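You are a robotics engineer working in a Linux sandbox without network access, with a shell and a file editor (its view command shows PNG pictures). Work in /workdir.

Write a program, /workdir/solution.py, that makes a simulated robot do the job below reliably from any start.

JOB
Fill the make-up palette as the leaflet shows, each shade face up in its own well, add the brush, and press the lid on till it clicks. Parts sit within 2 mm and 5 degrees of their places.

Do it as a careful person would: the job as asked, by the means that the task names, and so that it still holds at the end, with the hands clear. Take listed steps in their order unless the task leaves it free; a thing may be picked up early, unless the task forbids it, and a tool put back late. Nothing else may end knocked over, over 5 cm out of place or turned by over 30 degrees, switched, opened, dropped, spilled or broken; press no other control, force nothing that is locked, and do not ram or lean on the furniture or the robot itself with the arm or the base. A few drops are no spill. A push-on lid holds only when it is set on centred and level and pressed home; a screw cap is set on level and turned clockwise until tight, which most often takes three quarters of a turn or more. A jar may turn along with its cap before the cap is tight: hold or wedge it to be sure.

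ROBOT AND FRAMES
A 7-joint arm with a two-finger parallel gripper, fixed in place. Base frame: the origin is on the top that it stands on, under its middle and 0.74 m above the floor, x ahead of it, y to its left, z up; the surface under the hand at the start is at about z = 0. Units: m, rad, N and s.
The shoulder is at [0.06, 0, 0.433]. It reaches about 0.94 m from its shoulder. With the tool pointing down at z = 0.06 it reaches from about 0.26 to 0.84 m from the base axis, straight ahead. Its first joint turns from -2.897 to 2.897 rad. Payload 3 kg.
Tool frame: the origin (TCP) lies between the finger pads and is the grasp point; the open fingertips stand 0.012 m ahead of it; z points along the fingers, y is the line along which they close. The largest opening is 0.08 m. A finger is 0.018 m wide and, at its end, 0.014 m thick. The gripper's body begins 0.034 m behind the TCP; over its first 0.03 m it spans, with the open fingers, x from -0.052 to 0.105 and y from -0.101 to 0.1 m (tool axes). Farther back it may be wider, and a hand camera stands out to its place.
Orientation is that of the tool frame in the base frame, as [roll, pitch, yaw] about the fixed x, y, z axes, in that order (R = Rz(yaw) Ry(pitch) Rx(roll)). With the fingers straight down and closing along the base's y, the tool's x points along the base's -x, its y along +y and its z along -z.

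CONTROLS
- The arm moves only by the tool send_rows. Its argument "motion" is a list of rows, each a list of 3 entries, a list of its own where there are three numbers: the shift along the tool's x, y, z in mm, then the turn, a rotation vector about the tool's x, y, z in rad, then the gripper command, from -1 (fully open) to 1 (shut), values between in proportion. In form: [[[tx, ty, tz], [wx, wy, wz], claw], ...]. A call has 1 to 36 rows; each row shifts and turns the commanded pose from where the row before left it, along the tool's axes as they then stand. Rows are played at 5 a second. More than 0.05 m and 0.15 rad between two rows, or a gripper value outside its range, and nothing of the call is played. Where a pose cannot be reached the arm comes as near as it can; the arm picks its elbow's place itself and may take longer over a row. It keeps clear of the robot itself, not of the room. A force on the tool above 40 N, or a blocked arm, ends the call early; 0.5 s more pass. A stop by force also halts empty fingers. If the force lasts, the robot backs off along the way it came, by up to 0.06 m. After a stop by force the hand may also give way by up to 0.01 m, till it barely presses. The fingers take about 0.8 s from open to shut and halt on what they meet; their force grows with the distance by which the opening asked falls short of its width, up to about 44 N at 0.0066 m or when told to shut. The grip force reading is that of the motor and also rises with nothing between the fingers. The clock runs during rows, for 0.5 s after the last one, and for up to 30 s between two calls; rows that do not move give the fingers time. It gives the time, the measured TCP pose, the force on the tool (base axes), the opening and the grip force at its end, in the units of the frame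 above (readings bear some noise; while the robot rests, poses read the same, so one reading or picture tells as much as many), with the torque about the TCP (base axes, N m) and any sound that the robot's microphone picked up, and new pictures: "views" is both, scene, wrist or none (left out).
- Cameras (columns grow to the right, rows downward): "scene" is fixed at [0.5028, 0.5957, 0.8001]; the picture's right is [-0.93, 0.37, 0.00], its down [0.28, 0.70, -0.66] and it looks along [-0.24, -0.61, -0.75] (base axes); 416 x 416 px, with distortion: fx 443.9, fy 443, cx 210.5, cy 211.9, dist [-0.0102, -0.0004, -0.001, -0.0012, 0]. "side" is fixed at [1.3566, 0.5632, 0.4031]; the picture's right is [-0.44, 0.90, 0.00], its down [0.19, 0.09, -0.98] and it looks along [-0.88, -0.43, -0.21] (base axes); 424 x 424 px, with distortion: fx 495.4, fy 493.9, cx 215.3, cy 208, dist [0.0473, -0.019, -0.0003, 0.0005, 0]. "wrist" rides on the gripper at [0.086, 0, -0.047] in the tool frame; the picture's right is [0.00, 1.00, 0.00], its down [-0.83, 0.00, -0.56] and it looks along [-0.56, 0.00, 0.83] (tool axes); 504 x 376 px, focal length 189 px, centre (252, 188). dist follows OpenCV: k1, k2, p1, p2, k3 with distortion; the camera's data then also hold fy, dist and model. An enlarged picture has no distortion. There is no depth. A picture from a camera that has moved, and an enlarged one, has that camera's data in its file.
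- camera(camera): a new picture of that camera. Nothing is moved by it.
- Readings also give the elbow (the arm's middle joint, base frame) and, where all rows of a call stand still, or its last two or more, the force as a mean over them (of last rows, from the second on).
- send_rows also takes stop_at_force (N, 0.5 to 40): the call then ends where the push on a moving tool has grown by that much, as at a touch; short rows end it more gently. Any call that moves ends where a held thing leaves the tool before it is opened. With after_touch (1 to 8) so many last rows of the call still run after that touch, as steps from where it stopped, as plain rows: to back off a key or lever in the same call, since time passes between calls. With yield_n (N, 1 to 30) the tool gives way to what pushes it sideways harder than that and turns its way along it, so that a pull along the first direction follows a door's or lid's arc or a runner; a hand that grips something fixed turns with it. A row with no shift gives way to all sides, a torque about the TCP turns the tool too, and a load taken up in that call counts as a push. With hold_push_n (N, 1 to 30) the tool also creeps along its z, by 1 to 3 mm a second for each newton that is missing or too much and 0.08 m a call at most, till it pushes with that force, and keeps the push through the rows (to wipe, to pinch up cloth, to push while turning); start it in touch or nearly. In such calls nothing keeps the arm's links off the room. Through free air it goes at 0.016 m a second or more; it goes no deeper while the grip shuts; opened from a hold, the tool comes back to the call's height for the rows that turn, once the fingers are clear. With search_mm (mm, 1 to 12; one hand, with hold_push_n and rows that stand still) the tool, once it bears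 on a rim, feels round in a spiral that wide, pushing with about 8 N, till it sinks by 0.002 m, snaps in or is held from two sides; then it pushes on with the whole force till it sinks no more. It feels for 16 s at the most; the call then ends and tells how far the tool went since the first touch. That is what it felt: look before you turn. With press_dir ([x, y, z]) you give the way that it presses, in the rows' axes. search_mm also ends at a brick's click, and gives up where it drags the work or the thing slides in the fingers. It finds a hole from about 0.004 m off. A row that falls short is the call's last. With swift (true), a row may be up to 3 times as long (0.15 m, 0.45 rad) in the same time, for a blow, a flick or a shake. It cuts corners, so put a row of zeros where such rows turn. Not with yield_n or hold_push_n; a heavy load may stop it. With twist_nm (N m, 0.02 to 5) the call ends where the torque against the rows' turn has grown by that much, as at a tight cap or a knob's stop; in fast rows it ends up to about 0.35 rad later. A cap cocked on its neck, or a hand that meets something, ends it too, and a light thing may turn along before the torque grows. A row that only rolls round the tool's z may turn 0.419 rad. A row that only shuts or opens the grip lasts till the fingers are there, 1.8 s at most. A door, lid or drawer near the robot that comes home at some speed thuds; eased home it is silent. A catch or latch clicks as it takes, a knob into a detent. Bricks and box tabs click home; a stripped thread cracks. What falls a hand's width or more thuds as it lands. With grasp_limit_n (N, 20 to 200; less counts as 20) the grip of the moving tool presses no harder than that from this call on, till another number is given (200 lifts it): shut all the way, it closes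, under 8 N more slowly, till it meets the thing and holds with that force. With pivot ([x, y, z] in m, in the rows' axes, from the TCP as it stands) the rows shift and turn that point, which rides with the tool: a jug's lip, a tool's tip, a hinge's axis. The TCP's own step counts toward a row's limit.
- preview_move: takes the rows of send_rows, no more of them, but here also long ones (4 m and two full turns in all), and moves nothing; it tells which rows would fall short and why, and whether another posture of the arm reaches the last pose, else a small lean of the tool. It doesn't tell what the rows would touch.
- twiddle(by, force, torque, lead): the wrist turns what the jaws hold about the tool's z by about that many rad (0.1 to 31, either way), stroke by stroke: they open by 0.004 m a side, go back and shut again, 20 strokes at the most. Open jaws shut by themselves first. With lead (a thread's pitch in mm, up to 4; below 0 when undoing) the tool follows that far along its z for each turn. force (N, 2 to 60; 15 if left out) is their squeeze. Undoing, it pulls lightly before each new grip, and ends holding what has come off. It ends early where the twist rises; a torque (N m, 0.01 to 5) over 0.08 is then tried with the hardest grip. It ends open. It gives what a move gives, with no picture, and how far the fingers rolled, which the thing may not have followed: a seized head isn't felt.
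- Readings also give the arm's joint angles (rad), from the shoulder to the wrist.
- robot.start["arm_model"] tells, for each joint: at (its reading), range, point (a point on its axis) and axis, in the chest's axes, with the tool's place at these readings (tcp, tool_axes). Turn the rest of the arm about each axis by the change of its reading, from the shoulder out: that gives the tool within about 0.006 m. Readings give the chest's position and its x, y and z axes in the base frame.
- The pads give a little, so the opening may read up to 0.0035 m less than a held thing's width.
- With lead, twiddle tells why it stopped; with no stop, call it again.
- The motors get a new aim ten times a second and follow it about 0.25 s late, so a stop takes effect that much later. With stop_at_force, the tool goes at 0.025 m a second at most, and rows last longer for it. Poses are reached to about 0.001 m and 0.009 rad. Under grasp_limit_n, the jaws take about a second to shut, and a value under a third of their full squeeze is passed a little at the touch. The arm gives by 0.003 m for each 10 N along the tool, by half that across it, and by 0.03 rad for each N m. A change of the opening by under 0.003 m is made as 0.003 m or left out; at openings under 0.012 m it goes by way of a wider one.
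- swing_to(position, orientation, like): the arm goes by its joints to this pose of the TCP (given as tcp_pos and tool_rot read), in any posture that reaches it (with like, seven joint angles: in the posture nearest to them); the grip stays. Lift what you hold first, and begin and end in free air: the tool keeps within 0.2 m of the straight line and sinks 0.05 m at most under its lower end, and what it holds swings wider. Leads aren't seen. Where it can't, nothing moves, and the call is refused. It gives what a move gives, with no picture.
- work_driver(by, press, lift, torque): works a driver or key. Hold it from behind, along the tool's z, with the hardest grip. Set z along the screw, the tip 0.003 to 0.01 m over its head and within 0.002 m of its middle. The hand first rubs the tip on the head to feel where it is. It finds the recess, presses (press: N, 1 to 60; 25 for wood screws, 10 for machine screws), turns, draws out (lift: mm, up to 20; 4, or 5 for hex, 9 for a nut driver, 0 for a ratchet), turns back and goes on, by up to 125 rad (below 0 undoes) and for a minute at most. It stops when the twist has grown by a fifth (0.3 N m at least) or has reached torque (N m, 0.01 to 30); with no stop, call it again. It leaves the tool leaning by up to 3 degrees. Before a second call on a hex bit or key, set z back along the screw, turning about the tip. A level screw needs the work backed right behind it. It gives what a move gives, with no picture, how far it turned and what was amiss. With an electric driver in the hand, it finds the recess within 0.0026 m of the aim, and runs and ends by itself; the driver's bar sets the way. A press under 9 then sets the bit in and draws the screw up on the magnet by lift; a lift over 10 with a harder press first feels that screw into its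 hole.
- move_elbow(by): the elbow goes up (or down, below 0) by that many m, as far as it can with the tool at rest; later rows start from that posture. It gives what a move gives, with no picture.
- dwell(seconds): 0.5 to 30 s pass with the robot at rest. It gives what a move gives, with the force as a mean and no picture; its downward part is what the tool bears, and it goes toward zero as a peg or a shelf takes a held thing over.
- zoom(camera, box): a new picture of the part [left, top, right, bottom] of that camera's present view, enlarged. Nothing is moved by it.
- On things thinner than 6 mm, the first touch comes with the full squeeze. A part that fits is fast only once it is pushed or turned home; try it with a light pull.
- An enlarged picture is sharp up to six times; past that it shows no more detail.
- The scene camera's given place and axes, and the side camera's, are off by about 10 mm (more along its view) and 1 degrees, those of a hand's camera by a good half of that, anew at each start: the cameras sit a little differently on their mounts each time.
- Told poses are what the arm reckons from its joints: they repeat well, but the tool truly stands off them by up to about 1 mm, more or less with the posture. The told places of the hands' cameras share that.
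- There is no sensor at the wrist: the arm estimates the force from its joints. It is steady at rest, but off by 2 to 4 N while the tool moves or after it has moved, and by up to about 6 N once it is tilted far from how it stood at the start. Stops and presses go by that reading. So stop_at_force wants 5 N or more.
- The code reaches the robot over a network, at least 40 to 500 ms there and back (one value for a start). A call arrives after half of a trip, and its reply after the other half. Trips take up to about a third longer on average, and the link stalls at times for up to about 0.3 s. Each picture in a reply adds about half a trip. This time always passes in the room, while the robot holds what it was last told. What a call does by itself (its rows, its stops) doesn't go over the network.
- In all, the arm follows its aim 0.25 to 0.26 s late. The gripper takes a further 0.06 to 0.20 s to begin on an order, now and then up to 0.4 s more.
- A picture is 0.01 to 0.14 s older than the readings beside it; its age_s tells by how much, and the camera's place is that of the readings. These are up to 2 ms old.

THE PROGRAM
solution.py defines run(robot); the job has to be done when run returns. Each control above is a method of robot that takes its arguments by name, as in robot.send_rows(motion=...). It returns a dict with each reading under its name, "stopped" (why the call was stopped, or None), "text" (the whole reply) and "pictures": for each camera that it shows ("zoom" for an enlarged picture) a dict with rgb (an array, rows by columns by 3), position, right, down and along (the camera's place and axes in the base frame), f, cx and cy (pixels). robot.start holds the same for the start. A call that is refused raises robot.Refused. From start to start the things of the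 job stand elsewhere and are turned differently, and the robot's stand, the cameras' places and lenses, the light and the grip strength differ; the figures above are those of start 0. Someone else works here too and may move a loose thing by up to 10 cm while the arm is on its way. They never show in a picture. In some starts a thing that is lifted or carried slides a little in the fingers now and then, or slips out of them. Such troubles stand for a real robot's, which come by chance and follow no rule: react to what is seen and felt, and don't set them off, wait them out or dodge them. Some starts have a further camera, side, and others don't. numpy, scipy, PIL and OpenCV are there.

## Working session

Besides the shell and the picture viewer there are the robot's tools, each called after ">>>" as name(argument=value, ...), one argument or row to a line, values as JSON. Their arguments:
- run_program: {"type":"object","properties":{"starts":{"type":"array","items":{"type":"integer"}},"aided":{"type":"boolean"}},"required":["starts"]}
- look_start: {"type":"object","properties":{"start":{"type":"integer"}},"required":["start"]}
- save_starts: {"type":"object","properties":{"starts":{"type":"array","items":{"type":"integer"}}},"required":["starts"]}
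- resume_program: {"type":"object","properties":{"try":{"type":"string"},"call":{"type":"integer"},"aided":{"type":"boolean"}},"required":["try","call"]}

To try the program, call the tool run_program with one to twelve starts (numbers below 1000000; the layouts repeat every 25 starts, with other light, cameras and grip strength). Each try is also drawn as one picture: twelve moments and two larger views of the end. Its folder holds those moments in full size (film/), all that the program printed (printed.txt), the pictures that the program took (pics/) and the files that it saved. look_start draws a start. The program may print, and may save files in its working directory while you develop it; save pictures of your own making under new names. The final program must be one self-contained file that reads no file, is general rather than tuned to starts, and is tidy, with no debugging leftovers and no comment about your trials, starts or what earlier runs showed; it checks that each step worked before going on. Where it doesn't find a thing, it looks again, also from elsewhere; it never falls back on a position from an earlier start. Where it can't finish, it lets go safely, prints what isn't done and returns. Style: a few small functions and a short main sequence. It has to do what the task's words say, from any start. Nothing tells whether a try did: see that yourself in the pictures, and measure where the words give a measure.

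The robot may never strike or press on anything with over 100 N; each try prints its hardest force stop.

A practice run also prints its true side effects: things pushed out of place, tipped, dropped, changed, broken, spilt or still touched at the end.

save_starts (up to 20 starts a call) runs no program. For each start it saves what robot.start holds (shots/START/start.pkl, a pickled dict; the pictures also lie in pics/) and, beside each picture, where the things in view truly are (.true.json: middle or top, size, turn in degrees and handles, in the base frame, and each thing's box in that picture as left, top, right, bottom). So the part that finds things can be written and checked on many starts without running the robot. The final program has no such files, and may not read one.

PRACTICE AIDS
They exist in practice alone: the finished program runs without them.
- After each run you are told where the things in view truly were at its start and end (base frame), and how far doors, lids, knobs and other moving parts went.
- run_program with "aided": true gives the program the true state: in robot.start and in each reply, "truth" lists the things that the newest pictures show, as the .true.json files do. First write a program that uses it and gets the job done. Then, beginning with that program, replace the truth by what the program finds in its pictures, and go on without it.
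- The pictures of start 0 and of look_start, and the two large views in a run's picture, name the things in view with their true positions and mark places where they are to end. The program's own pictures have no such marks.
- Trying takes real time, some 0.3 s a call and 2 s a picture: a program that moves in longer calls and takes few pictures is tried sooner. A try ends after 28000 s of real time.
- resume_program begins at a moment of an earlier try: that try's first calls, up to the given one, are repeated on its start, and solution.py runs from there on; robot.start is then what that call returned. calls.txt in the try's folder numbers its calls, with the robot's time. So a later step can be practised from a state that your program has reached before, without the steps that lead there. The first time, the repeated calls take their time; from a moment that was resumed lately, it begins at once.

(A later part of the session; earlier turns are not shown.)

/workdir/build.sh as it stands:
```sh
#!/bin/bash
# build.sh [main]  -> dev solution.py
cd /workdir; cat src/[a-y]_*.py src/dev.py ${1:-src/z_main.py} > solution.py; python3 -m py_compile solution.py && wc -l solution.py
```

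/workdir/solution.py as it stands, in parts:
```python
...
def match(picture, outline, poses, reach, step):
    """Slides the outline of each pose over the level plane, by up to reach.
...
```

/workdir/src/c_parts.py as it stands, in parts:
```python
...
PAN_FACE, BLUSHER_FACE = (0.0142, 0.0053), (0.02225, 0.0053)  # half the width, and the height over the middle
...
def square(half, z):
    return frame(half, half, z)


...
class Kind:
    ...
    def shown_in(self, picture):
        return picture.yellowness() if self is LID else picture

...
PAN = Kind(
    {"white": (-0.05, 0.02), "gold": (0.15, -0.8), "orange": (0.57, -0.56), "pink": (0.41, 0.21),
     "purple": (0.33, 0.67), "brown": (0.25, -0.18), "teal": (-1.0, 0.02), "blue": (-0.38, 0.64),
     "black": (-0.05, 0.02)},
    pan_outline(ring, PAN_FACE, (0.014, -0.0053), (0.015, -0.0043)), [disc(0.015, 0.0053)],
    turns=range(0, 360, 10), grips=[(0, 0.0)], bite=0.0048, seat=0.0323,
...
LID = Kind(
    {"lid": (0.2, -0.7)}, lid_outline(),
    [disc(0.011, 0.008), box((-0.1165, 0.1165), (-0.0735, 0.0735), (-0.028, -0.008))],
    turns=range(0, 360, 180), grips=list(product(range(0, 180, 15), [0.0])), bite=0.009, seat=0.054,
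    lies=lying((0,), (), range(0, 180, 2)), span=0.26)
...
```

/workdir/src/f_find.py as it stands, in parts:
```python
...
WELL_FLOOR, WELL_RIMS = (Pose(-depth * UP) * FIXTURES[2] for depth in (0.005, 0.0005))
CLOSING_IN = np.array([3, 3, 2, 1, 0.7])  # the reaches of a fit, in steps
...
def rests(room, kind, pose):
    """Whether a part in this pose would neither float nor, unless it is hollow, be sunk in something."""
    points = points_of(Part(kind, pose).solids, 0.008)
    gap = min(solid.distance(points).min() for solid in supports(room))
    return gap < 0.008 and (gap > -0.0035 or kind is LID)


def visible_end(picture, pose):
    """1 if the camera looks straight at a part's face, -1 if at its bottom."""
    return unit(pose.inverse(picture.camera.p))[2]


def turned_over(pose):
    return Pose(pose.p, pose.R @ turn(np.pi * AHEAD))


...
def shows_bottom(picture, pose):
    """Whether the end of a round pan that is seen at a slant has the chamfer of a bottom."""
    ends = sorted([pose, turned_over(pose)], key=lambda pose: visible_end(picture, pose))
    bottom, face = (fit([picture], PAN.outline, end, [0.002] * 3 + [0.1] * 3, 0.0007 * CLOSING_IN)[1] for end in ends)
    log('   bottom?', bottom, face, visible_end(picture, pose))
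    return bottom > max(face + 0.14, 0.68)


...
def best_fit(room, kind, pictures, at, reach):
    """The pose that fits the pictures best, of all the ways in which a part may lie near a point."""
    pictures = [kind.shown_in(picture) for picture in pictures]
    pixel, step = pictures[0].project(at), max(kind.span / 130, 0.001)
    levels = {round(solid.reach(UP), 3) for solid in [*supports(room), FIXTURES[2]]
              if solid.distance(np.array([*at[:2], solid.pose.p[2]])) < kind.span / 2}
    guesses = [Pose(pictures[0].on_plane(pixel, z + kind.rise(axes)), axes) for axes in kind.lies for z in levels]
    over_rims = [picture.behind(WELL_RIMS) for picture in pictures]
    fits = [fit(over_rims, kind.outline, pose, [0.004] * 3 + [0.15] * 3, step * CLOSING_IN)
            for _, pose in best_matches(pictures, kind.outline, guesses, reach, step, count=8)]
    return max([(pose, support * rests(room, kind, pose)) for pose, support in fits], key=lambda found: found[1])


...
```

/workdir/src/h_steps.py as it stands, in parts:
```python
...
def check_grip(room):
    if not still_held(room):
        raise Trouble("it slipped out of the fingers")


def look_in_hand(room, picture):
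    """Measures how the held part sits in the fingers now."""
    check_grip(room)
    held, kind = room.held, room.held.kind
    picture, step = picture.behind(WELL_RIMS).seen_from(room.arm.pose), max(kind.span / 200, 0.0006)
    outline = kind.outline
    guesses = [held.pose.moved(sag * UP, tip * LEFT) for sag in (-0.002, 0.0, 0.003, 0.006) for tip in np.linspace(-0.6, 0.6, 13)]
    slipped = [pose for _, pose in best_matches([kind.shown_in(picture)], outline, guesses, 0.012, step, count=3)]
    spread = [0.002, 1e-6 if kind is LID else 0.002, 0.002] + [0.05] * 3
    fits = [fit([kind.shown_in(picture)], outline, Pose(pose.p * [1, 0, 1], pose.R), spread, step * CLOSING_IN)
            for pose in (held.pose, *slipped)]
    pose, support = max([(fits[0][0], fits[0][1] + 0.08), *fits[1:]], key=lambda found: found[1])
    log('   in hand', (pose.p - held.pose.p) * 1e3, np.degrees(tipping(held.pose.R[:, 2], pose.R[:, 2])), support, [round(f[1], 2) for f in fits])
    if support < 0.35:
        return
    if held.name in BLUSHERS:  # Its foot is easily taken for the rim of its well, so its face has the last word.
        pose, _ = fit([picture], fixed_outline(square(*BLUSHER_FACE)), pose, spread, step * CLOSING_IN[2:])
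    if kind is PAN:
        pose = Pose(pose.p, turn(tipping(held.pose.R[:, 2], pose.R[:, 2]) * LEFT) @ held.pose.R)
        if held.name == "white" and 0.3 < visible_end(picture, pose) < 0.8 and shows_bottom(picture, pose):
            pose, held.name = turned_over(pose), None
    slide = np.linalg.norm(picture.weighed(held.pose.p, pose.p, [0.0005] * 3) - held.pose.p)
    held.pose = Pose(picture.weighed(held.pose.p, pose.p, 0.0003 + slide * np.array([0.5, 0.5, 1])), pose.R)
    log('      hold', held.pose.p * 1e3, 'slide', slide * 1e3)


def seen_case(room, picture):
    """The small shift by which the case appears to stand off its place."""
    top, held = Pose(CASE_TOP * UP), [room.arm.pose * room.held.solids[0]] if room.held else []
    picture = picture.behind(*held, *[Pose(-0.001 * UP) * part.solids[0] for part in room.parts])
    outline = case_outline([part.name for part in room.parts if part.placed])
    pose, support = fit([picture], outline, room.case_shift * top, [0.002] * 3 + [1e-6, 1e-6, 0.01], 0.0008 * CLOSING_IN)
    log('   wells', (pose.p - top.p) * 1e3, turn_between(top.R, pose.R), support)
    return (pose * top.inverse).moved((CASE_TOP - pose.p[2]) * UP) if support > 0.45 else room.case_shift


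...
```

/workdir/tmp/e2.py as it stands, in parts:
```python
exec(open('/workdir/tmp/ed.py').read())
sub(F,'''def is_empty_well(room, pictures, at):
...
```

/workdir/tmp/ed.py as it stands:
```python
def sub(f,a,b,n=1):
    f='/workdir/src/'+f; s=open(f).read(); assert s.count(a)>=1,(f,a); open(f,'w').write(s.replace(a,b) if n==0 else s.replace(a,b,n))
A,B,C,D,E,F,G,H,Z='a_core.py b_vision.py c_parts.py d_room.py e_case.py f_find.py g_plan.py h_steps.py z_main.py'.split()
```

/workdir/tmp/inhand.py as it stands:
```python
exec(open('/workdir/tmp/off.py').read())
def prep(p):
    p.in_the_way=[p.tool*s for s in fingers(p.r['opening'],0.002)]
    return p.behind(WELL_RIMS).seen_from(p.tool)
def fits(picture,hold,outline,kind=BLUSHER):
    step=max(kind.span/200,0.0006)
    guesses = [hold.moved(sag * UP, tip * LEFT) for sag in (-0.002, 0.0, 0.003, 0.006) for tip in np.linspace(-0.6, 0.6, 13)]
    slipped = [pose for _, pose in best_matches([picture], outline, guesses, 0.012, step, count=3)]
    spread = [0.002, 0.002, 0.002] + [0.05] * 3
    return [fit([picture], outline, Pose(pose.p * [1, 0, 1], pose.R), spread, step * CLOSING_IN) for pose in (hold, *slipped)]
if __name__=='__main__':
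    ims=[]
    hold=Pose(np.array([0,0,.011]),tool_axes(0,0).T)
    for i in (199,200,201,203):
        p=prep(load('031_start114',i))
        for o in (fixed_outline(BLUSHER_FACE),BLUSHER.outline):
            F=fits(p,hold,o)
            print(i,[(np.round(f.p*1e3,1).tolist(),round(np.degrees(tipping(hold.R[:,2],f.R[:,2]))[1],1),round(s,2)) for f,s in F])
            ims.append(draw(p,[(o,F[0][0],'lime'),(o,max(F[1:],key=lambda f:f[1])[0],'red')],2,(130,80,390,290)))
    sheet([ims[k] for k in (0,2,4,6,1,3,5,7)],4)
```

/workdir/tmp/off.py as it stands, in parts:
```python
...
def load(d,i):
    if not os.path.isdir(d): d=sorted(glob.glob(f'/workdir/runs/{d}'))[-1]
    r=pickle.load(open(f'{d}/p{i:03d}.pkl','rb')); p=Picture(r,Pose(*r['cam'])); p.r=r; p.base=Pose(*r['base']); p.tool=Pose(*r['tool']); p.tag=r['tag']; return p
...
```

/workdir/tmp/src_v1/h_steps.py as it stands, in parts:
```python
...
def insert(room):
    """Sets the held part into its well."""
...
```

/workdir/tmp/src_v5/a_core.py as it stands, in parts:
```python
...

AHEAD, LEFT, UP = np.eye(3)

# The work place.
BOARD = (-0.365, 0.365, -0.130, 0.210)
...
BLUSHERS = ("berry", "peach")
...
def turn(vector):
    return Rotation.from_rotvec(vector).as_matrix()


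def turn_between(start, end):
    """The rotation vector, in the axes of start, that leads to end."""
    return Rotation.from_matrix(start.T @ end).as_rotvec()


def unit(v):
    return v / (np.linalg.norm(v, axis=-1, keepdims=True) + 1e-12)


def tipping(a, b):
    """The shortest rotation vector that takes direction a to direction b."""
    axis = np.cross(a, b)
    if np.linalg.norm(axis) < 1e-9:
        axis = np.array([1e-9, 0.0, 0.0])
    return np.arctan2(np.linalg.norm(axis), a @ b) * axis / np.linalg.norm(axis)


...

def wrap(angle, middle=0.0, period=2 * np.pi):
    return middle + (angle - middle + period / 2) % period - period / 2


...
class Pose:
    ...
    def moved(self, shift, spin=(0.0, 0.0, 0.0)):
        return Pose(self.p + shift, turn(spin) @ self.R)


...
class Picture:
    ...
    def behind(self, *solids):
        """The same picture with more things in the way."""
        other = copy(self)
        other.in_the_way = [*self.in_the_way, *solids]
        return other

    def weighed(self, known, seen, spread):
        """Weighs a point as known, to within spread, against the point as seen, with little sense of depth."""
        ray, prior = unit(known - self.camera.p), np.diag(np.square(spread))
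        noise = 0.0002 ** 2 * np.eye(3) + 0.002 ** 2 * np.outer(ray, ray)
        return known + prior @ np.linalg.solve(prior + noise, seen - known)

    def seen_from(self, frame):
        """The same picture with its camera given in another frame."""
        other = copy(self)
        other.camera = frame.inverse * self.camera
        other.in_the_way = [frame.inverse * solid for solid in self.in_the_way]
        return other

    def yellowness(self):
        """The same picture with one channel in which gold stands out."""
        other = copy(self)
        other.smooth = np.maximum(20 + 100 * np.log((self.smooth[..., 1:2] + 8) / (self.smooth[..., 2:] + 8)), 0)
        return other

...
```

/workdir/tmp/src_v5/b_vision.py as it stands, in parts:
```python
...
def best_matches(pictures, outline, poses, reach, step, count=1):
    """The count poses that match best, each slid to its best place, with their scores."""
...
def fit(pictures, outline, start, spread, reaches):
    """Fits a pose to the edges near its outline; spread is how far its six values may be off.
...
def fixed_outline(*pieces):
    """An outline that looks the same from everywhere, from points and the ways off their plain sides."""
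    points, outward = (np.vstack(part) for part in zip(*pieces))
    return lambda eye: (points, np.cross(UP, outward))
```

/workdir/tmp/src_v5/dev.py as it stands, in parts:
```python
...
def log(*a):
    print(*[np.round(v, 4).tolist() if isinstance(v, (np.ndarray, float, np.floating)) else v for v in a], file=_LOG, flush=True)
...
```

View /workdir/tmp/m.png

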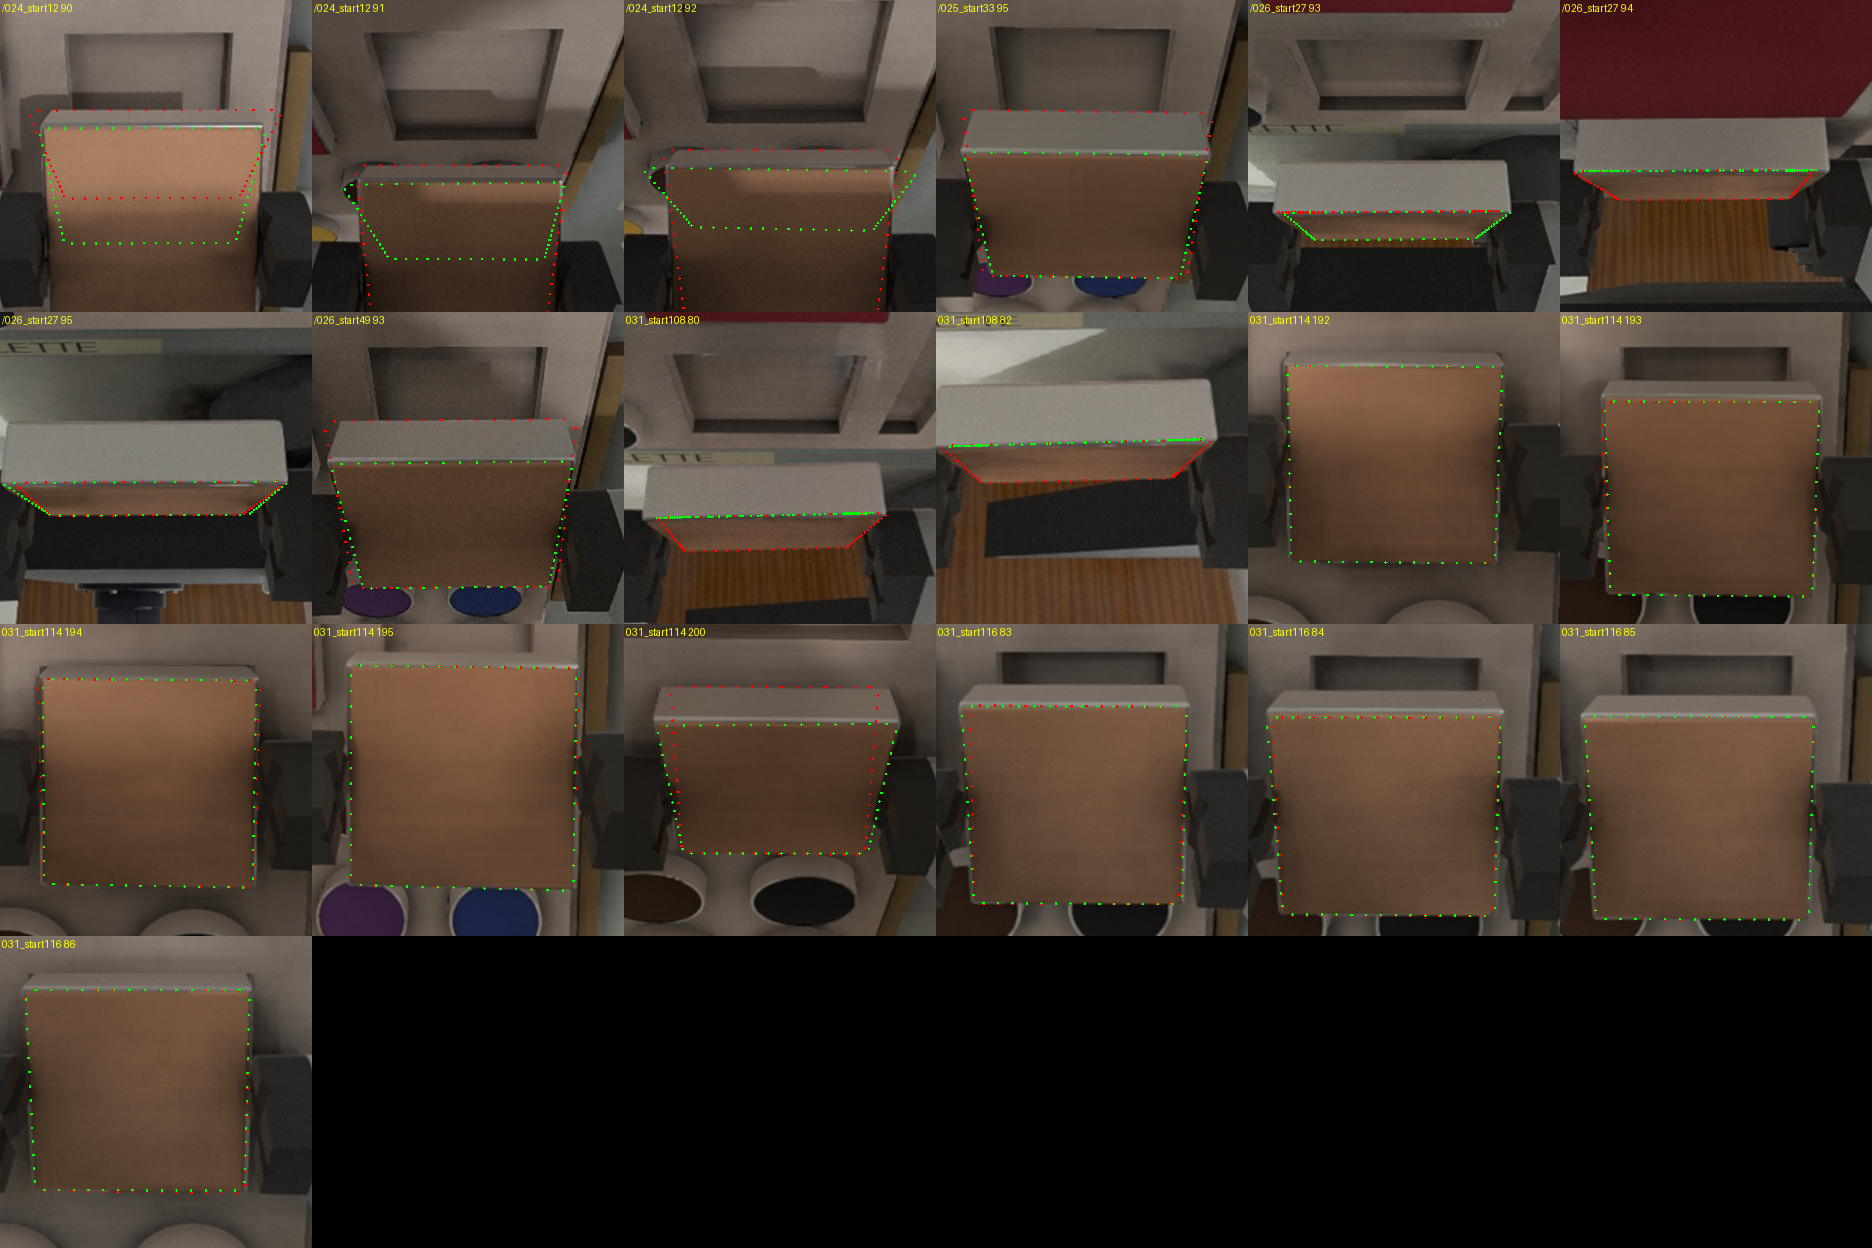

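```bash
cd /workdir && cat > tmp/t5.py <<'EOF'
import sys; sys.path.insert(0,'/workdir/tmp')
exec(open('/workdir/tmp/inhand.py').read().split("if __name__")[0])
face=fixed_outline(square(*BLUSHER_FACE))
def red(p):
    o=copy(p); o.smooth=np.maximum(20+100*np.log((p.smooth[...,0:1]+8)/(p.smooth[...,2:]+8)),0); return o
R={}
sp=[.002]*3+[.05]*3
for d,i,tag,hp,hR in pickle.load(open('/workdir/tmp/blush.pkl','rb')):
    p=prep(load(d,i)); hold=Pose(hp,hR)
    a,sa=fit([p],face,hold,sp,.0006*CLOSING_IN); b,sb=fit([red(p)],face,hold,sp,.0006*CLOSING_IN); c,sc=fit([p],face,b,sp,.0006*CLOSING_IN[2:])
    ray=unit(hp-p.camera.p); perp=np.cross(LEFT,ray)
    for k,(q,s) in dict(rgb=(a,sa),red=(b,sb),both=(c,sc)).items():
        e=(q.p-hp)*1e3; w=np.degrees(hR@turn_between(hR,q.R)); w=np.degrees(turn_between(hR,q.R))
        R.setdefault((tag,k),[]).append([e@perp,e[1],e@ray,*w,s])
for k,v in sorted(R.items()):
    v=np.array(v); m=np.median(v,0); print(k,len(v),'median',m.round(2),'mad',(1.48*np.median(abs(v-m),0)).round(2),'sup<.75',(v[:,-1]<.75).sum())
EOF
python3 tmp/t5.py
```

```text
('berry', 'both') 72 median [ 0.09 -0.1   0.06 -0.12 -0.33 -0.1   0.95] mad [0.77 0.59 0.98 0.3  0.36 0.43 0.04] sup<.75 4
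('berry', 'red') 72 median [ 0.09 -0.17  0.39  0.09  0.13 -0.09  0.93] mad [0.75 0.66 0.92 0.43 0.26 0.4  0.04] sup<.75 4
('berry', 'rgb') 72 median [ 0.09 -0.1   0.01 -0.09 -0.29 -0.1   0.95] mad [0.76 0.61 0.9  0.31 0.37 0.32 0.04] sup<.75 3
('peach', 'both') 102 median [ 0.02  0.01  0.42 -0.08 -0.44 -0.02  0.86] mad [0.7  0.74 0.87 0.53 0.63 0.63 0.07] sup<.75 13
('peach', 'red') 102 median [-0.05  0.1  -0.14  0.03 -0.06  0.11  0.9 ] mad [0.72 0.63 0.9  0.65 0.47 0.47 0.06] sup<.75 5
('peach', 'rgb') 102 median [-0.02  0.05  0.53 -0.11 -0.5  -0.02  0.87] mad [0.74 0.7  0.84 0.59 0.78 0.71 0.08] sup<.75 13
```

```bash
cd /workdir && cat > tmp/e3.py <<'EOF'
exec(open('/workdir/tmp/ed.py').read())
s=open('/workdir/src/'+H).read()
a=s.index('def look_in_hand'); b=s.index('def seen_case')
s=s[:a]+'''def fit_in_hand(held, picture):
    """The pose of a held part that fits a picture best, as it was or after a slip, and how well it fits."""
    kind, step = held.kind, max(held.kind.span / 200, 0.0006)
    picture, outline = kind.shown_in(picture), kind.outline
    if held.name in BLUSHERS:  # Its wall mirrors the case, so it is known by its coloured face alone.
        picture, outline = picture.tint(RED), fixed_outline(square(*BLUSHER_FACE))
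    spread = [0.002, 1e-6 if kind is LID else 0.002, 0.002] + [0.05] * 3

    def fitted(guess):
        return fit([picture], outline, Pose(guess.p * [1, 0, 1], guess.R), spread, step * CLOSING_IN)

    pose, support = fitted(held.pose)
    if support > 0.8:
        return pose, support
    guesses = [held.pose.moved(sag * UP, tip * LEFT)
               for sag in (-0.002, 0.0, 0.003, 0.006) for tip in np.linspace(-0.6, 0.6, 13)]
    slipped = [fitted(guess) for _, guess in best_matches([picture], outline, guesses, 0.012, step, count=3)]
    log('      slipped?', support, [round(float(f[1]), 2) for f in slipped])
    return surest((pose, support + 0.08), *slipped)


def look_in_hand(room, picture):
    """Measures how the held part sits in the fingers now."""
    check_grip(room)
    held, picture = room.held, picture.behind(WELL_RIMS).seen_from(room.arm.pose)
    pose, support = fit_in_hand(held, picture)
    log('   in hand', (pose.p - held.pose.p) * 1e3, np.degrees(tipping(held.pose.R[:, 2], pose.R[:, 2])), support)
    if support < 0.35:
        return
    if held.kind is PAN:
        pose = Pose(pose.p, turn(tipping(held.pose.R[:, 2], pose.R[:, 2]) * LEFT) @ held.pose.R)
        if held.name == "white" and 0.3 < visible_end(picture, pose) < 0.8 and shows_bottom(picture, pose):
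            pose, held.name = turned_over(pose), None
    slide = np.linalg.norm(picture.weighed(held.pose.p, pose.p, [0.0005] * 3) - held.pose.p)
    held.pose = Pose(picture.weighed(held.pose.p, pose.p, 0.0003 + slide * np.array([0.5, 0.5, 1])), pose.R)
    log('      hold', held.pose.p * 1e3, 'slide', slide * 1e3)


'''+s[b:]
open('/workdir/src/'+H,'w').write(s)
sub(H,'picture.yellowness()','picture.tint(GREEN)')
sub(C,'picture.yellowness()','picture.tint(GREEN)')
sub(A,'''    def yellowness(self):
        """The same picture with one channel in which gold stands out."""
        other = copy(self)
        other.smooth = np.maximum(20 + 100 * np.log((self.smooth[..., 1:2] + 8) / (self.smooth[..., 2:] + 8)), 0)
''','''    def tint(self, channel):
        """The same picture as the ratio of one channel to blue, in which gold or red stands out whatever the light."""
        other = copy(self)
        other.smooth = np.maximum(20 + 100 * np.log((self.smooth[..., [channel]] + 8) / (self.smooth[..., 2:] + 8)), 0)
''')
sub(A,'AHEAD, LEFT, UP = np.eye(3)\n','AHEAD, LEFT, UP = np.eye(3)\nRED, GREEN = 0, 1\n')
sub(A,'''def wrap(angle''','''def surest(*fits):
    """The fit whose second item, its support, is greatest."""
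    return max(fits, key=lambda found: found[1])


def wrap(angle''')
sub(F,'''    return max([(pose, support * rests(room, kind, pose)) for pose, support in fits], key=lambda found: found[1])''',
'''    return surest(*[(pose, support * rests(room, kind, pose)) for pose, support in fits])''')
EOF
python3 tmp/e3.py; ./build.sh; grep -n "yellowness" src/*.py; for r in 117 128 120; do echo "## $r"; grep -n -B22 "TROUBLE" runs/031_start$r/log.txt | grep -v "  q \[\|shade" | cut -c1-190; done | head -150
```

```text
1775 solution.py
## 117
439-      ! None None ["out of reach, approached as far as the arm can: row 1 (row 1: the arm would meet the robot's body; short by 0.004 m and 0.0 rad)"]
440-   at grip [-0.093, -0.3707, 54.1915] [0.0008, 0.0019, 0.0005] [1.5, 1.8, 0.4]
441-      ! None None ["out of reach, approached as far as the arm can: row 1 (row 1: the arm would meet the robot's body; short by 0.004 m and 0.0 rad)"]
442-   visit [-0.1372, -0.1112, 0.112] ok
444-  [pic 77] blue t 493.7 cpu 121.8
445-  inspect white [-0.0675, -0.1689, 0.0053] -> [-0.0661, -0.1702, 0.0038] 0.5348 0.5788
446-   visit [-0.2553, -0.0447, 0.22] ok
448-   untwist [-1.604, 0.33, 1.705, 2.808, -0.75, 0.496, -2.435] 496.3
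449-        -> [0.187, -0.082, 0.087, 2.854, 0.016, 0.372, -2.971] 500.1 None
450-   visit [-0.1527, -0.1386, 0.112] ok
452-  [pic 78] blue t 502.3 cpu 122.3
453-     2nd [-0.067, -0.1693, 0.0044] 0.7975 0.66
454-   visit [-0.1128, -0.0913, 0.1112] ok
456-  [pic 79] blue t 506.7 cpu 123.3
457-     3rd [-0.0671, -0.1693, 0.0045] 0.8603 0.6385
459-   bottom? 0.5461 0.5981 0.5401
460-FOUND blue [-0.0671, -0.1693, 0.0053] 0.0 0.9662
461:TROUBLE blue the hand met something on its way down
--
511-   seated black [-1.0117, -0.074, 0.2387] 0.1483
512-== berry None call 347
513-   seated berry [214.5314, -107.92, -9.0] 1.9321
514-  plan berry cost 0.5707 slant 0.0 hold [7.0, 0.0, 11.0] lean 0.0 open 0.06 free 4.3
515-   visit [0.2702, -0.0675, 0.0893] ok
517-  [pic 88] berry t 583.4 cpu 148.4
518-   pregrasp [0.3752, 0.3477, -0.0] [-0.0, -0.0, -0.0036] 0.8158
519-   at grip [0.6832, -0.336, 0.6012] [-0.0036, 0.0, 0.0047] [0.0, 1.3, -0.3]
520-   shut 0.0449 29.7 0.046 [-0.4, 1.3, -0.1] [0.6173, -0.122, 0.6017]
521-   visit [0.0474, 0.033, 0.075] ok
523-  [pic 89] berry t 595.5 cpu 148.6
524-   wells [0.3774, 0.0094, 0.1602] [-0.0, -0.0, 0.0] 0.7927
525-   in hand [4.2282, 0.3451, 5.6023] [0.6245, 13.1134, 0.0] 0.8027 [np.float64(0.61), np.float64(0.71), np.float64(0.8), np.float64(0.63)]
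526-      hold [11.2949, 0.3302, 17.6305] slide 6.0543
527-   visit [0.048, 0.0334, 0.082] ok
529-  [pic 90] berry t 596.8 cpu 148.8
530-   wells [0.2748, 0.5199, -0.0658] [-0.0, -0.0, 0.0002] 0.6309
531-   in hand [-2.5092, -0.336, 2.8715] [-0.5834, 27.247, 0.4382] 0.7945 [np.float64(0.5), np.float64(0.73), np.float64(0.79), np.float64(0.61)]
532-      hold [11.2244, 0.066, 18.1892] slide 0.4708
533:TROUBLE berry there was no way to its place
## 128
238-  [pic 45] gold t 239.8 cpu 51.7
239-  inspect white [-0.1271, 0.1719, 0.0233] -> [-0.1143, 0.1979, 0.0085] 79.3041 0.0
240-   visit [-0.1176, 0.1926, 0.0987] ok
242-  [pic 46] gold t 244.5 cpu 52.3
243-     2nd [-0.1165, 0.2009, 0.0091] 67.0695 0.0
244-   visit [-0.1697, 0.167, 0.2665] ok
246-  [pic 47] gold t 248.6 cpu 53.5
247- spot 0.8452 [-0.0275, 0.1791, 0.0173]
248-   visit [-0.0378, 0.1888, 0.0948] ok
250-  [pic 48] gold t 251.8 cpu 54.0
251-  inspect white [-0.0275, 0.1791, 0.0173] -> [-0.0296, 0.1791, 0.0237] 0.6557 0.9262
252-   visit [-0.0165, 0.1605, 0.0991] ok
254-  [pic 49] gold t 258.1 cpu 54.7
255-     2nd [-0.0295, 0.1792, 0.0238] 0.4734 0.9347
257-   bottom? 0.6282 0.9695 0.5406
258-FOUND gold [-0.0295, 0.1792, 0.0233] 0.0 42.0866
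259:TROUBLE gold the fingers did not close on it as they should
--
482-      hold [-6.835, -0.3558, 12.0977] slide 0.3113
483-   opened 0.0512 [-0.7, 0.6, 0.4]
484-  [pic 85] berry t 536.5 cpu 106.0
485-   confirm 0.9674
487-   seated berry [0.2688, 0.2766, -0.0119] 0.4193
488-   seated berry [0.2688, 0.2766, -0.0119] 0.4193
489-== peach None call 330
490-   seated peach [134.6786, -42.2732, -9.1069] 3.4631
491-  plan peach cost 1.2605 slant 30.0 hold [0.7942, 0.0, 16.5] lean 32.5063 open 0.06 free 4.3
492-   visit [0.1906, -0.0355, 0.0831] ok
494-  [pic 86] peach t 544.6 cpu 107.6
495-   pregrasp [0.1817, 0.1923, -0.0] [0.0001, -0.0001, -0.0034] 0.9339
496-   at grip [0.4727, -0.5115, -0.1684] [-0.0012, -0.0006, 0.0026] [-0.8, 0.3, -1.4]
497-   shut 0.0451 28.3 0.046 [-0.9, 0.5, -1.1] [0.4105, -0.4427, -0.2058]
498-   visit [0.055, -0.0238, 0.0779] ok
500-  [pic 87] peach t 556.4 cpu 107.7
501-   wells [0.6744, 0.9087, 0.0295] [-0.0, 0.0, -0.0068] 0.7947
502-   in hand [-0.4437, -0.3256, 0.2685] [0.0899, -3.4636, 0.0519] 0.9449 [np.float64(0.86), np.float64(0.47), np.float64(0.46), np.float64(0.87)]
503-      hold [1.1894, -0.2262, 16.2847] slide 0.2405
504:TROUBLE peach there was no way to its place
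## 120
296-  [pic 54] orange t 361.6 cpu 61.5
297-  inspect white [-0.349, -0.098, 0.0233] -> [-0.3584, -0.1179, 0.0132] 37.8874 0.0
298-   visit [-0.3222, -0.1195, 0.0971] ok
300-  [pic 55] orange t 366.4 cpu 62.0
301-     2nd [-0.3584, -0.1158, 0.0161] 37.8586 0.0
302-   visit [-0.3564, -0.1287, 0.2767] ok
304-  [pic 56] orange t 373.1 cpu 63.0
305- spot 0.8518 [-0.2998, -0.0812, 0.0173]
306-   visit [-0.3041, -0.102, 0.0959] ok
308-  [pic 57] orange t 376.6 cpu 63.6
309-  inspect white [-0.2998, -0.0812, 0.0173] -> [-0.3012, -0.0809, 0.0238] 0.4106 0.9815
310-   visit [-0.2668, -0.0802, 0.0976] ok
312-  [pic 58] orange t 381.9 cpu 64.3
313-     2nd [-0.3013, -0.0811, 0.0236] 0.2939 0.9568
315-   bottom? 0.5979 0.9463 0.5413
316-FOUND orange [-0.3013, -0.0811, 0.0233] 0.0 114.3635
317:TROUBLE orange the fingers did not close on it as they should
--
636-== lid None call 405
637-  plan lid cost 0.02 slant 0.0 hold [0.0, 0.0, 9.0] lean 0.7479 open 0.036 free 5.0
638-   visit [0.2419, 0.1297, 0.109] ok
640-  [pic 101] lid t 731.7 cpu 104.7
641-   pregrasp [-2.3589, -0.4144, 0.0] [0.0, 0.0, 0.0003] 0.6435
642-   at grip [0.2975, 0.2442, 0.1067] [0.0002, -0.0017, -0.0033] [1.1, -1.7, -0.5]
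643-   shut 0.0208 36.1 0.022 [-1.1, -0.1, 6.9] [0.1974, 0.4451, 0.1027]
644-   visit [-0.0002, 0.0, 0.0931] ok
646-  [pic 102] lid t 743.2 cpu 104.8
647-   wells [0.7548, -0.2566, 0.2474] [-0.0, -0.0, 0.0001] 0.7244
648-   in hand [1.295, -0.0, -0.7336] [-0.2008, -0.62, -0.0] 0.9502 [np.float64(0.87), np.float64(0.15), np.float64(0.16), np.float64(0.17)]
649-      hold [0.231, 0.0066, 9.1007] slide 0.0911
650-      ! stopped in row 6: the force on the tool changed by as much as was asked; the commanded pose now lies on the row's line, as far along as the tool got None []
651-   in [-0.3209, 0.6529, 4.8973] [-0.9, 1.6, 1.4] depth 5.995
652-  [pic 103] lid t 750.2 cpu 106.2
653-   in hand [1.0671, -0.0066, -0.496] [-0.1461, 0.0619, -0.0018] 0.9674 [np.float64(0.89), np.float64(0.18), np.float64(0.18), np.float64(0.22)]
654-      hold [0.3037, 0.0013, 9.1688] slide 0.1241
655-   pressed 14 [0.1043, 0.2722, 68.0] [-1.2, 1.4, 11.8] 
656-   pressed 22 [0.0043, 0.3722, 68.0] [-3.8, 3.1, 20.8] 
657-   pressed 30 [-0.1956, 0.5723, 67.9] [-5.8, 4.6, 28.6] 
658:TROUBLE lid it did not click
```

```bash
cd /workdir && for d in runs/02[2-6]* runs/031*; do n=$(grep -c "TROUBLE lid" $d/log.txt); m=$(grep -c "TROUBLE" $d/log.txt); echo -n "${d#runs/}:$n/$m  "; done; echo; for d in runs/02[4-6]* runs/031*; do if grep -q "TROUBLE lid it did not \(click\|go\)" $d/log.txt; then echo "## $d"; awk '/^== lid/{f=1} f' $d/log.txt | grep "wells\|hold \[\|   in \[\|pressed\|TROUBLE" | cut -c1-120; fi; done | head -150
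```

```text
022_start10:0/9  022_start11:1/1  022_start12:0/19  022_start13:0/0  022_start14:0/4  022_start3:0/1  022_start6:0/3  022_start7:0/1  023_start12:0/17  023_start15:0/1  023_start16:0/0  023_start17:0/0  023_start18:0/1  023_start19:0/14  024_start12:0/2  024_start19:1/2  024_start20:0/1  024_start21:0/0  024_start22:1/2  024_start23:0/3  025_start109:0/2  025_start22:0/3  025_start25:0/2  025_start27:0/0  025_start29:0/0  025_start33:1/4  025_start49:0/0  025_start51:0/2  026_start103:0/17  026_start105:1/1  026_start106:1/2  026_start107:0/2  026_start110:0/0  026_start111:3/3  026_start113:0/2  026_start27:0/5  026_start47:0/2  026_start49:2/3  031_start108:0/1  031_start112:2/3  031_start114:0/10  031_start115:0/1  031_start116:0/1  031_start117:0/2  031_start118:0/0  031_start119:0/1  031_start120:1/2  031_start121:0/2  031_start123:0/0  031_start128:0/2  
## runs/024_start22
  plan lid cost 0.4939 slant 10.0 hold [0.0, 0.0, 10.0] lean 15.3409 open 0.036 free 4.4676
   wells [0.7859, -0.0808, 0.1584] [0.0, -0.0, -0.0048] 0.6854
      hold [0.2458, 0.007, 10.2426] slide 0.5966
   in [0.3076, -0.1227, 5.7654] [0.8, -0.1, -1.2] depth 6.0
      hold [0.2504, 0.0139, 10.2748] slide 0.0454
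TROUBLE lid it did not go into its place
   wells [0.4484, -0.1242, 0.0232] [0.0, -0.0, -0.0033] 0.706
      hold [0.2923, 0.0183, 10.4011] slide 0.1385
   in [0.2254, 0.3224, 3.8067] [-0.4, -3.0, 0.2] depth 6.0
      hold [0.2646, 0.0179, 10.3836] slide 0.0469
   pressed 14 [-0.2371, 2.2759, 63.9] [-1.4, -0.9, 8.2] snap
## runs/025_start33
  plan lid cost 0.0205 slant 0.0 hold [0.0, 0.0, 9.0] lean 0.7054 open 0.036 free 5.0
   wells [0.6511, 0.4768, 0.9147] [0.0, -0.0, -0.0064] 0.7108
      hold [-0.0637, 0.0002, 7.3304] slide 1.6103
   in [-0.2189, 0.6896, 4.8078] [1.3, -0.4, -2.0] depth 4.1381
      hold [0.1743, 0.0002, 8.3627] slide 0.8974
TROUBLE lid it did not go into its place
   wells [0.5282, 0.0227, 0.5146] [0.0, -0.0, -0.0042] 0.7078
      hold [0.2045, 0.0023, 8.4692] slide 0.1178
   in [0.1008, 0.2596, 1.1306] [1.0, 1.5, -4.0] depth 6.0
      hold [0.2313, 0.0013, 8.5315] slide 0.0754
   pressed 14 [0.3206, -0.176, 62.3] [-1.4, 1.6, 10.4] snap
## runs/026_start106
  plan lid cost 0.4044 slant 10.0 hold [0.0, 0.0, 10.0] lean 10.0 open 0.036 free 4.4676
   wells [-0.4857, 0.4129, -0.3522] [-0.0, -0.0, 0.0036] 0.6866
      hold [0.3169, -0.004, 10.0186] slide 0.0395
   in [0.0266, 0.9946, 6.1966] [0.6, 0.2, -1.3] depth 5.9971
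      hold [0.4881, -0.0033, 10.6934] slide 0.5947
TROUBLE lid it did not go into its place
   wells [-0.2729, -0.1482, 0.1201] [-0.0, -0.0, 0.0012] 0.7575
      hold [0.3452, -0.0027, 10.3985] slide 0.3143
   in [0.487, -0.0798, 1.1534] [-0.7, -0.4, 1.3] depth 5.7387
      hold [0.4341, -0.0019, 10.6357] slide 0.2441
   pressed 14 [-0.1805, 1.737, 63.9] [-4.0, -0.7, 11.4] snap
## runs/026_start111
  plan lid cost 0.0066 slant 0.0 hold [0.0, 0.0, 9.0] lean 0.0 open 0.036 free 5.0
   wells [-1.3557, 0.5689, 0.1621] [-0.0, 0.0, -0.003] 0.835
TROUBLE lid it slipped out of the fingers
  plan lid cost 0.0235 slant 0.0 hold [0.0, 0.0, 9.0] lean 1.3178 open 0.036 free 5.0
   wells [-0.1915, 0.8064, 0.1053] [-0.0, 0.0, -0.0033] 0.7173
      hold [-0.4799, -0.0002, 7.6668] slide 1.0521
   in [-0.8315, 0.7251, 4.4125] [-0.1, 1.7, 1.5] depth 4.7895
      hold [-0.472, -0.0, 7.6761] slide 0.0149
TROUBLE lid it did not go into its place
      hold [-0.3536, 0.0001, 7.9205] slide 0.2646
  plan lid cost 0.0708 slant 0.0 hold [0.0, 0.0, 9.0] lean 7.603 open 0.036 free 5.0
   wells [-0.2921, 0.7328, 0.4363] [-0.0, 0.0, -0.0089] 0.7425
      hold [-0.4733, -0.0097, 16.4579] slide 4.5206
   wells [-0.6711, 0.814, 0.2169] [-0.0, 0.0, -0.0093] 0.7538
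      hold [-0.3828, -0.0043, 16.6902] slide 0.2384
   in [-0.0092, -0.1858, 6.2127] [-1.4, 0.6, 1.0] depth 6.0
      hold [-0.3869, -0.0037, 16.7018] slide 0.0259
TROUBLE lid it did not go into its place
   wells [-0.5499, 0.9089, 0.7551] [-0.0, -0.0, -0.0121] 0.7659
      hold [-0.4695, -0.0068, 16.6157] slide 0.1347
   in [-0.0639, 0.6804, 3.8029] [-0.7, 2.2, -1.0] depth 5.9106
      hold [-0.206, -0.0, 17.2914] slide 0.6279
   pressed 14 [-0.7159, 0.1129, 72.2] [-3.7, 0.8, 11.9] 
   pressed 22 [-0.3153, -0.0859, 71.2] [-6.3, -2.1, 17.8] snap
## runs/026_start49
  plan lid cost 0.0574 slant 0.0 hold [0.0, 0.0, 9.0] lean 6.5263 open 0.036 free 5.0
   wells [0.1828, 0.4984, 0.2351] [-0.0, -0.0, -0.0032] 0.7051
      hold [0.2195, 0.0048, 8.5318] slide 0.3704
   in [0.2559, -0.0536, 5.4209] [-0.9, -1.8, 2.1] depth 5.6555
      hold [0.0195, 0.0102, 8.1337] slide 0.4215
TROUBLE lid it did not go into its place
   wells [0.0969, 0.8154, 0.2178] [-0.0, -0.0, -0.0014] 0.699
      hold [0.0131, 0.0095, 8.1933] slide 0.0824
   in [0.0529, 0.429, 6.2124] [-1.1, -0.6, 2.5] depth 6.0
      hold [0.0429, 0.0137, 8.4052] slide 0.2083
TROUBLE lid it did not go into its place
      hold [-0.1194, 0.0104, 8.1043] slide 0.3334
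  plan lid cost 0.0133 slant 0.0 hold [0.0, 0.0, 9.0] lean 0.0 open 0.036 free 5.0
   wells [-0.518, 0.8146, 0.1946] [-0.0, -0.0, -0.0033] 0.7914
      hold [-0.5495, -0.0035, 9.4789] slide 0.2002
   in [-0.0942, -0.1371, 0.922] [-0.9, -0.9, 3.5] depth 6.0
      hold [-0.4506, -0.0036, 9.712] slide 0.248
   pressed 14 [-0.487, 0.9907, 64.3] [-0.5, -1.3, 13.3] 
   pressed 22 [-0.0878, 0.8874, 63.2] [-3.1, -4.8, 22.2] snap
## runs/031_start112
  plan lid cost 0.0066 slant 0.0 hold [0.0, 0.0, 9.0] lean 0.0 open 0.036 free 5.0
   wells [0.0197, -0.0963, 0.2486] [-0.0, -0.0, 0.0034] 0.6699
   in [-0.5997, 0.0596, 14.7012] [0.0, 0.1, -2.0] depth 6.0
      hold [-2.8466, 0.3434, 9.9419] slide 1.223
TROUBLE lid it did not go into its place
   wells [0.094, 0.2161, -0.1886] [0.0, -0.0, 0.0029] 0.6828
      hold [-3.4068, 0.0736, 12.6902] slide 1.834
   wells [0.0465, 0.243, 0.2425] [-0.0, -0.0, 0.005] 0.6867
      hold [-3.368, 0.0345, 14.3265] slide 1.2449
   in [0.578, 0.8478, 10.2108] [-2.0, -0.7, 2.9] depth 6.0
      hold [-1.9021, -0.0118, 18.7625] slide 3.9161
TROUBLE lid it did not go into its place
      hold [-1.884, -0.0093, 18.7762] slide 0.0319
  plan lid cost 0.0015 slant 0.0 hold [0.0, 0.0, 9.0] lean 0.0 open 0.036 free 5.0
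   wells [0.2332, 0.4867, 0.3163] [0.0, -0.0, 0.003] 0.6849
      hold [-0.2463, 0.0182, 8.1968] slide 1.0419
   in [-0.6965, 0.5621, 1.5001] [-1.7, -0.2, 2.9] depth 4.8959
      hold [0.2023, -0.0077, 9.9517] slide 1.5228
   pressed 14 [-0.0282, 0.9968, 64.4] [-1.7, -3.6, 15.8] 
   pressed 22 [0.2718, 0.9971, 63.5] [-4.3, -5.9, 20.5] snap
## runs/031_start120
  plan lid cost 0.02 slant 0.0 hold [0.0, 0.0, 9.0] lean 0.7479 open 0.036 free 5.0
   wells [0.7548, -0.2566, 0.2474] [-0.0, -0.0, 0.0001] 0.7244
      hold [0.231, 0.0066, 9.1007] slide 0.0911
   in [-0.3209, 0.6529, 4.8973] [-0.9, 1.6, 1.4] depth 5.995
      hold [0.3037, 0.0013, 9.1688] slide 0.1241
   pressed 14 [0.1043, 0.2722, 68.0] [-1.2, 1.4, 11.8] 
   pressed 22 [0.0043, 0.3722, 68.0] [-3.8, 3.1, 20.8] 
   pressed 30 [-0.1956, 0.5723, 67.9] [-5.8, 4.6, 28.6] 
TROUBLE lid it did not click
   wells [0.2164, -0.3612, 0.1] [-0.0, 0.0, -0.0011] 0.7897
      hold [0.3064, 0.0003, 9.1181] slide 0.0694
   in [0.5119, 0.113, 2.6347] [0.4, -1.4, -2.5] depth 5.9478
      hold [0.4042, 0.0004, 9.2461] slide 0.1782
   pressed 14 [-1.6957, 0.1728, 63.2] [0.6, 0.9, 12.1] 
   pressed 22 [-2.2958, -0.127, 62.2] [2.0, 3.0, 20.2] snap
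```

```bash
cd /workdir && cat > final.py <<'EOF'
# final.py -> solution.py without the development logging
import ast,glob,re,sys
src=''.join(open(f).read() for f in sorted(glob.glob('/workdir/src/[a-z]_*.py')))
lines=src.split('\n'); drop=set()
for n in ast.walk(ast.parse(src)):
    if isinstance(n,ast.Expr) and re.match(r'\s*log(_reply|_preview|_state)?\(',lines[n.lineno-1]): drop|=set(range(n.lineno-1,n.end_lineno))
out='\n'.join(l for k,l in enumerate(lines) if k not in drop)
open(sys.argv[1] if len(sys.argv)>1 else '/workdir/solution.py','w').write(out)
tree=ast.parse(out); L=out.split('\n')
print(len(L),'lines')
for k,l in enumerate(L):
    if len(l)>120 or l!=l.rstrip(): print('LONG',k+1,len(l),l.strip()[:70])
used={n.id for n in ast.walk(tree) if isinstance(n,ast.Name) and isinstance(n.ctx,ast.Load)}|{n.attr for n in ast.walk(tree) if isinstance(n,ast.Attribute) and isinstance(n.ctx,ast.Load)}
defs=[n.name for n in ast.walk(tree) if isinstance(n,(ast.FunctionDef,ast.ClassDef))]+[n.id for n in ast.walk(tree) if isinstance(n,ast.Name) and isinstance(n.ctx,ast.Store)]+[a.asname or a.name for n in ast.walk(tree) if isinstance(n,(ast.Import,ast.ImportFrom)) for a in n.names]
print('unused',sorted({d for d in defs if d not in used and not d.startswith('_') and d!='run'}))
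import builtins
args={a.arg for n in ast.walk(tree) if isinstance(n,ast.arguments) for a in n.args+n.kwonlyargs+[x for x in (n.vararg,n.kwarg) if x]}|{n.name for n in ast.walk(tree) if isinstance(n,ast.ExceptHandler)}
print('undefined',sorted({n.id for n in ast.walk(tree) if isinstance(n,ast.Name)}-set(defs)-args-set(dir(builtins))))
for f in ast.walk(tree):
    if isinstance(f,ast.FunctionDef):
        st={n.id for n in ast.walk(f) if isinstance(n,ast.Name) and isinstance(n.ctx,ast.Store)}|{a.arg for a in f.args.args}
        ld={n.id for n in ast.walk(f) if isinstance(n,ast.Name) and isinstance(n.ctx,ast.Load)}
        if st-ld-{'_','self'}: print('unused local',f.name,st-ld-{'_','self'})
        if f.end_lineno-f.lineno>26: print('long function',f.name,f.end_lineno-f.lineno+1)
EOF
python3 final.py tmp/final_preview.py; python3 -m pyflakes --version; python3 -m pycodestyle --version; python3 --version
```

```text
1678 lines
LONG 360 124 self.reply = self.robot.swing_to(position=list(self.reply["tcp_pos"]),
LONG 696 126 sections = [block((-wide, wide), (side * opening / 2, side * (opening 
LONG 1090 122 scores, pose_at = match(picture, kind.outline, [Pose(np.array([*at[:2]
LONG 1183 121 for cost, opening, _, hold in found if opening == kind.width(hold) + 0
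LONG 1189 128 for yaw, skew, shift, pitch in product((0, np.pi), np.linspace(-1.1, 1
LONG 1205 125 options.append((cost + room.strain(tool) + 0.2 * angle(tool.R[:, 2], -
LONG 1419 121 pose, support = fit([picture], outline, room.case_shift * top, [0.002]
LONG 1495 123 return bool(part.name) and np.hypot(*off[:2]) < 0.002 and off[2] < 0.0
unused []
undefined []
unused local match {'score'}
long function fit 34
long function calibrate 31
unused local search {'score'}
Python 3.13.15
python3.13: No module named pyflakes
python3.13: No module named pycodestyle
```

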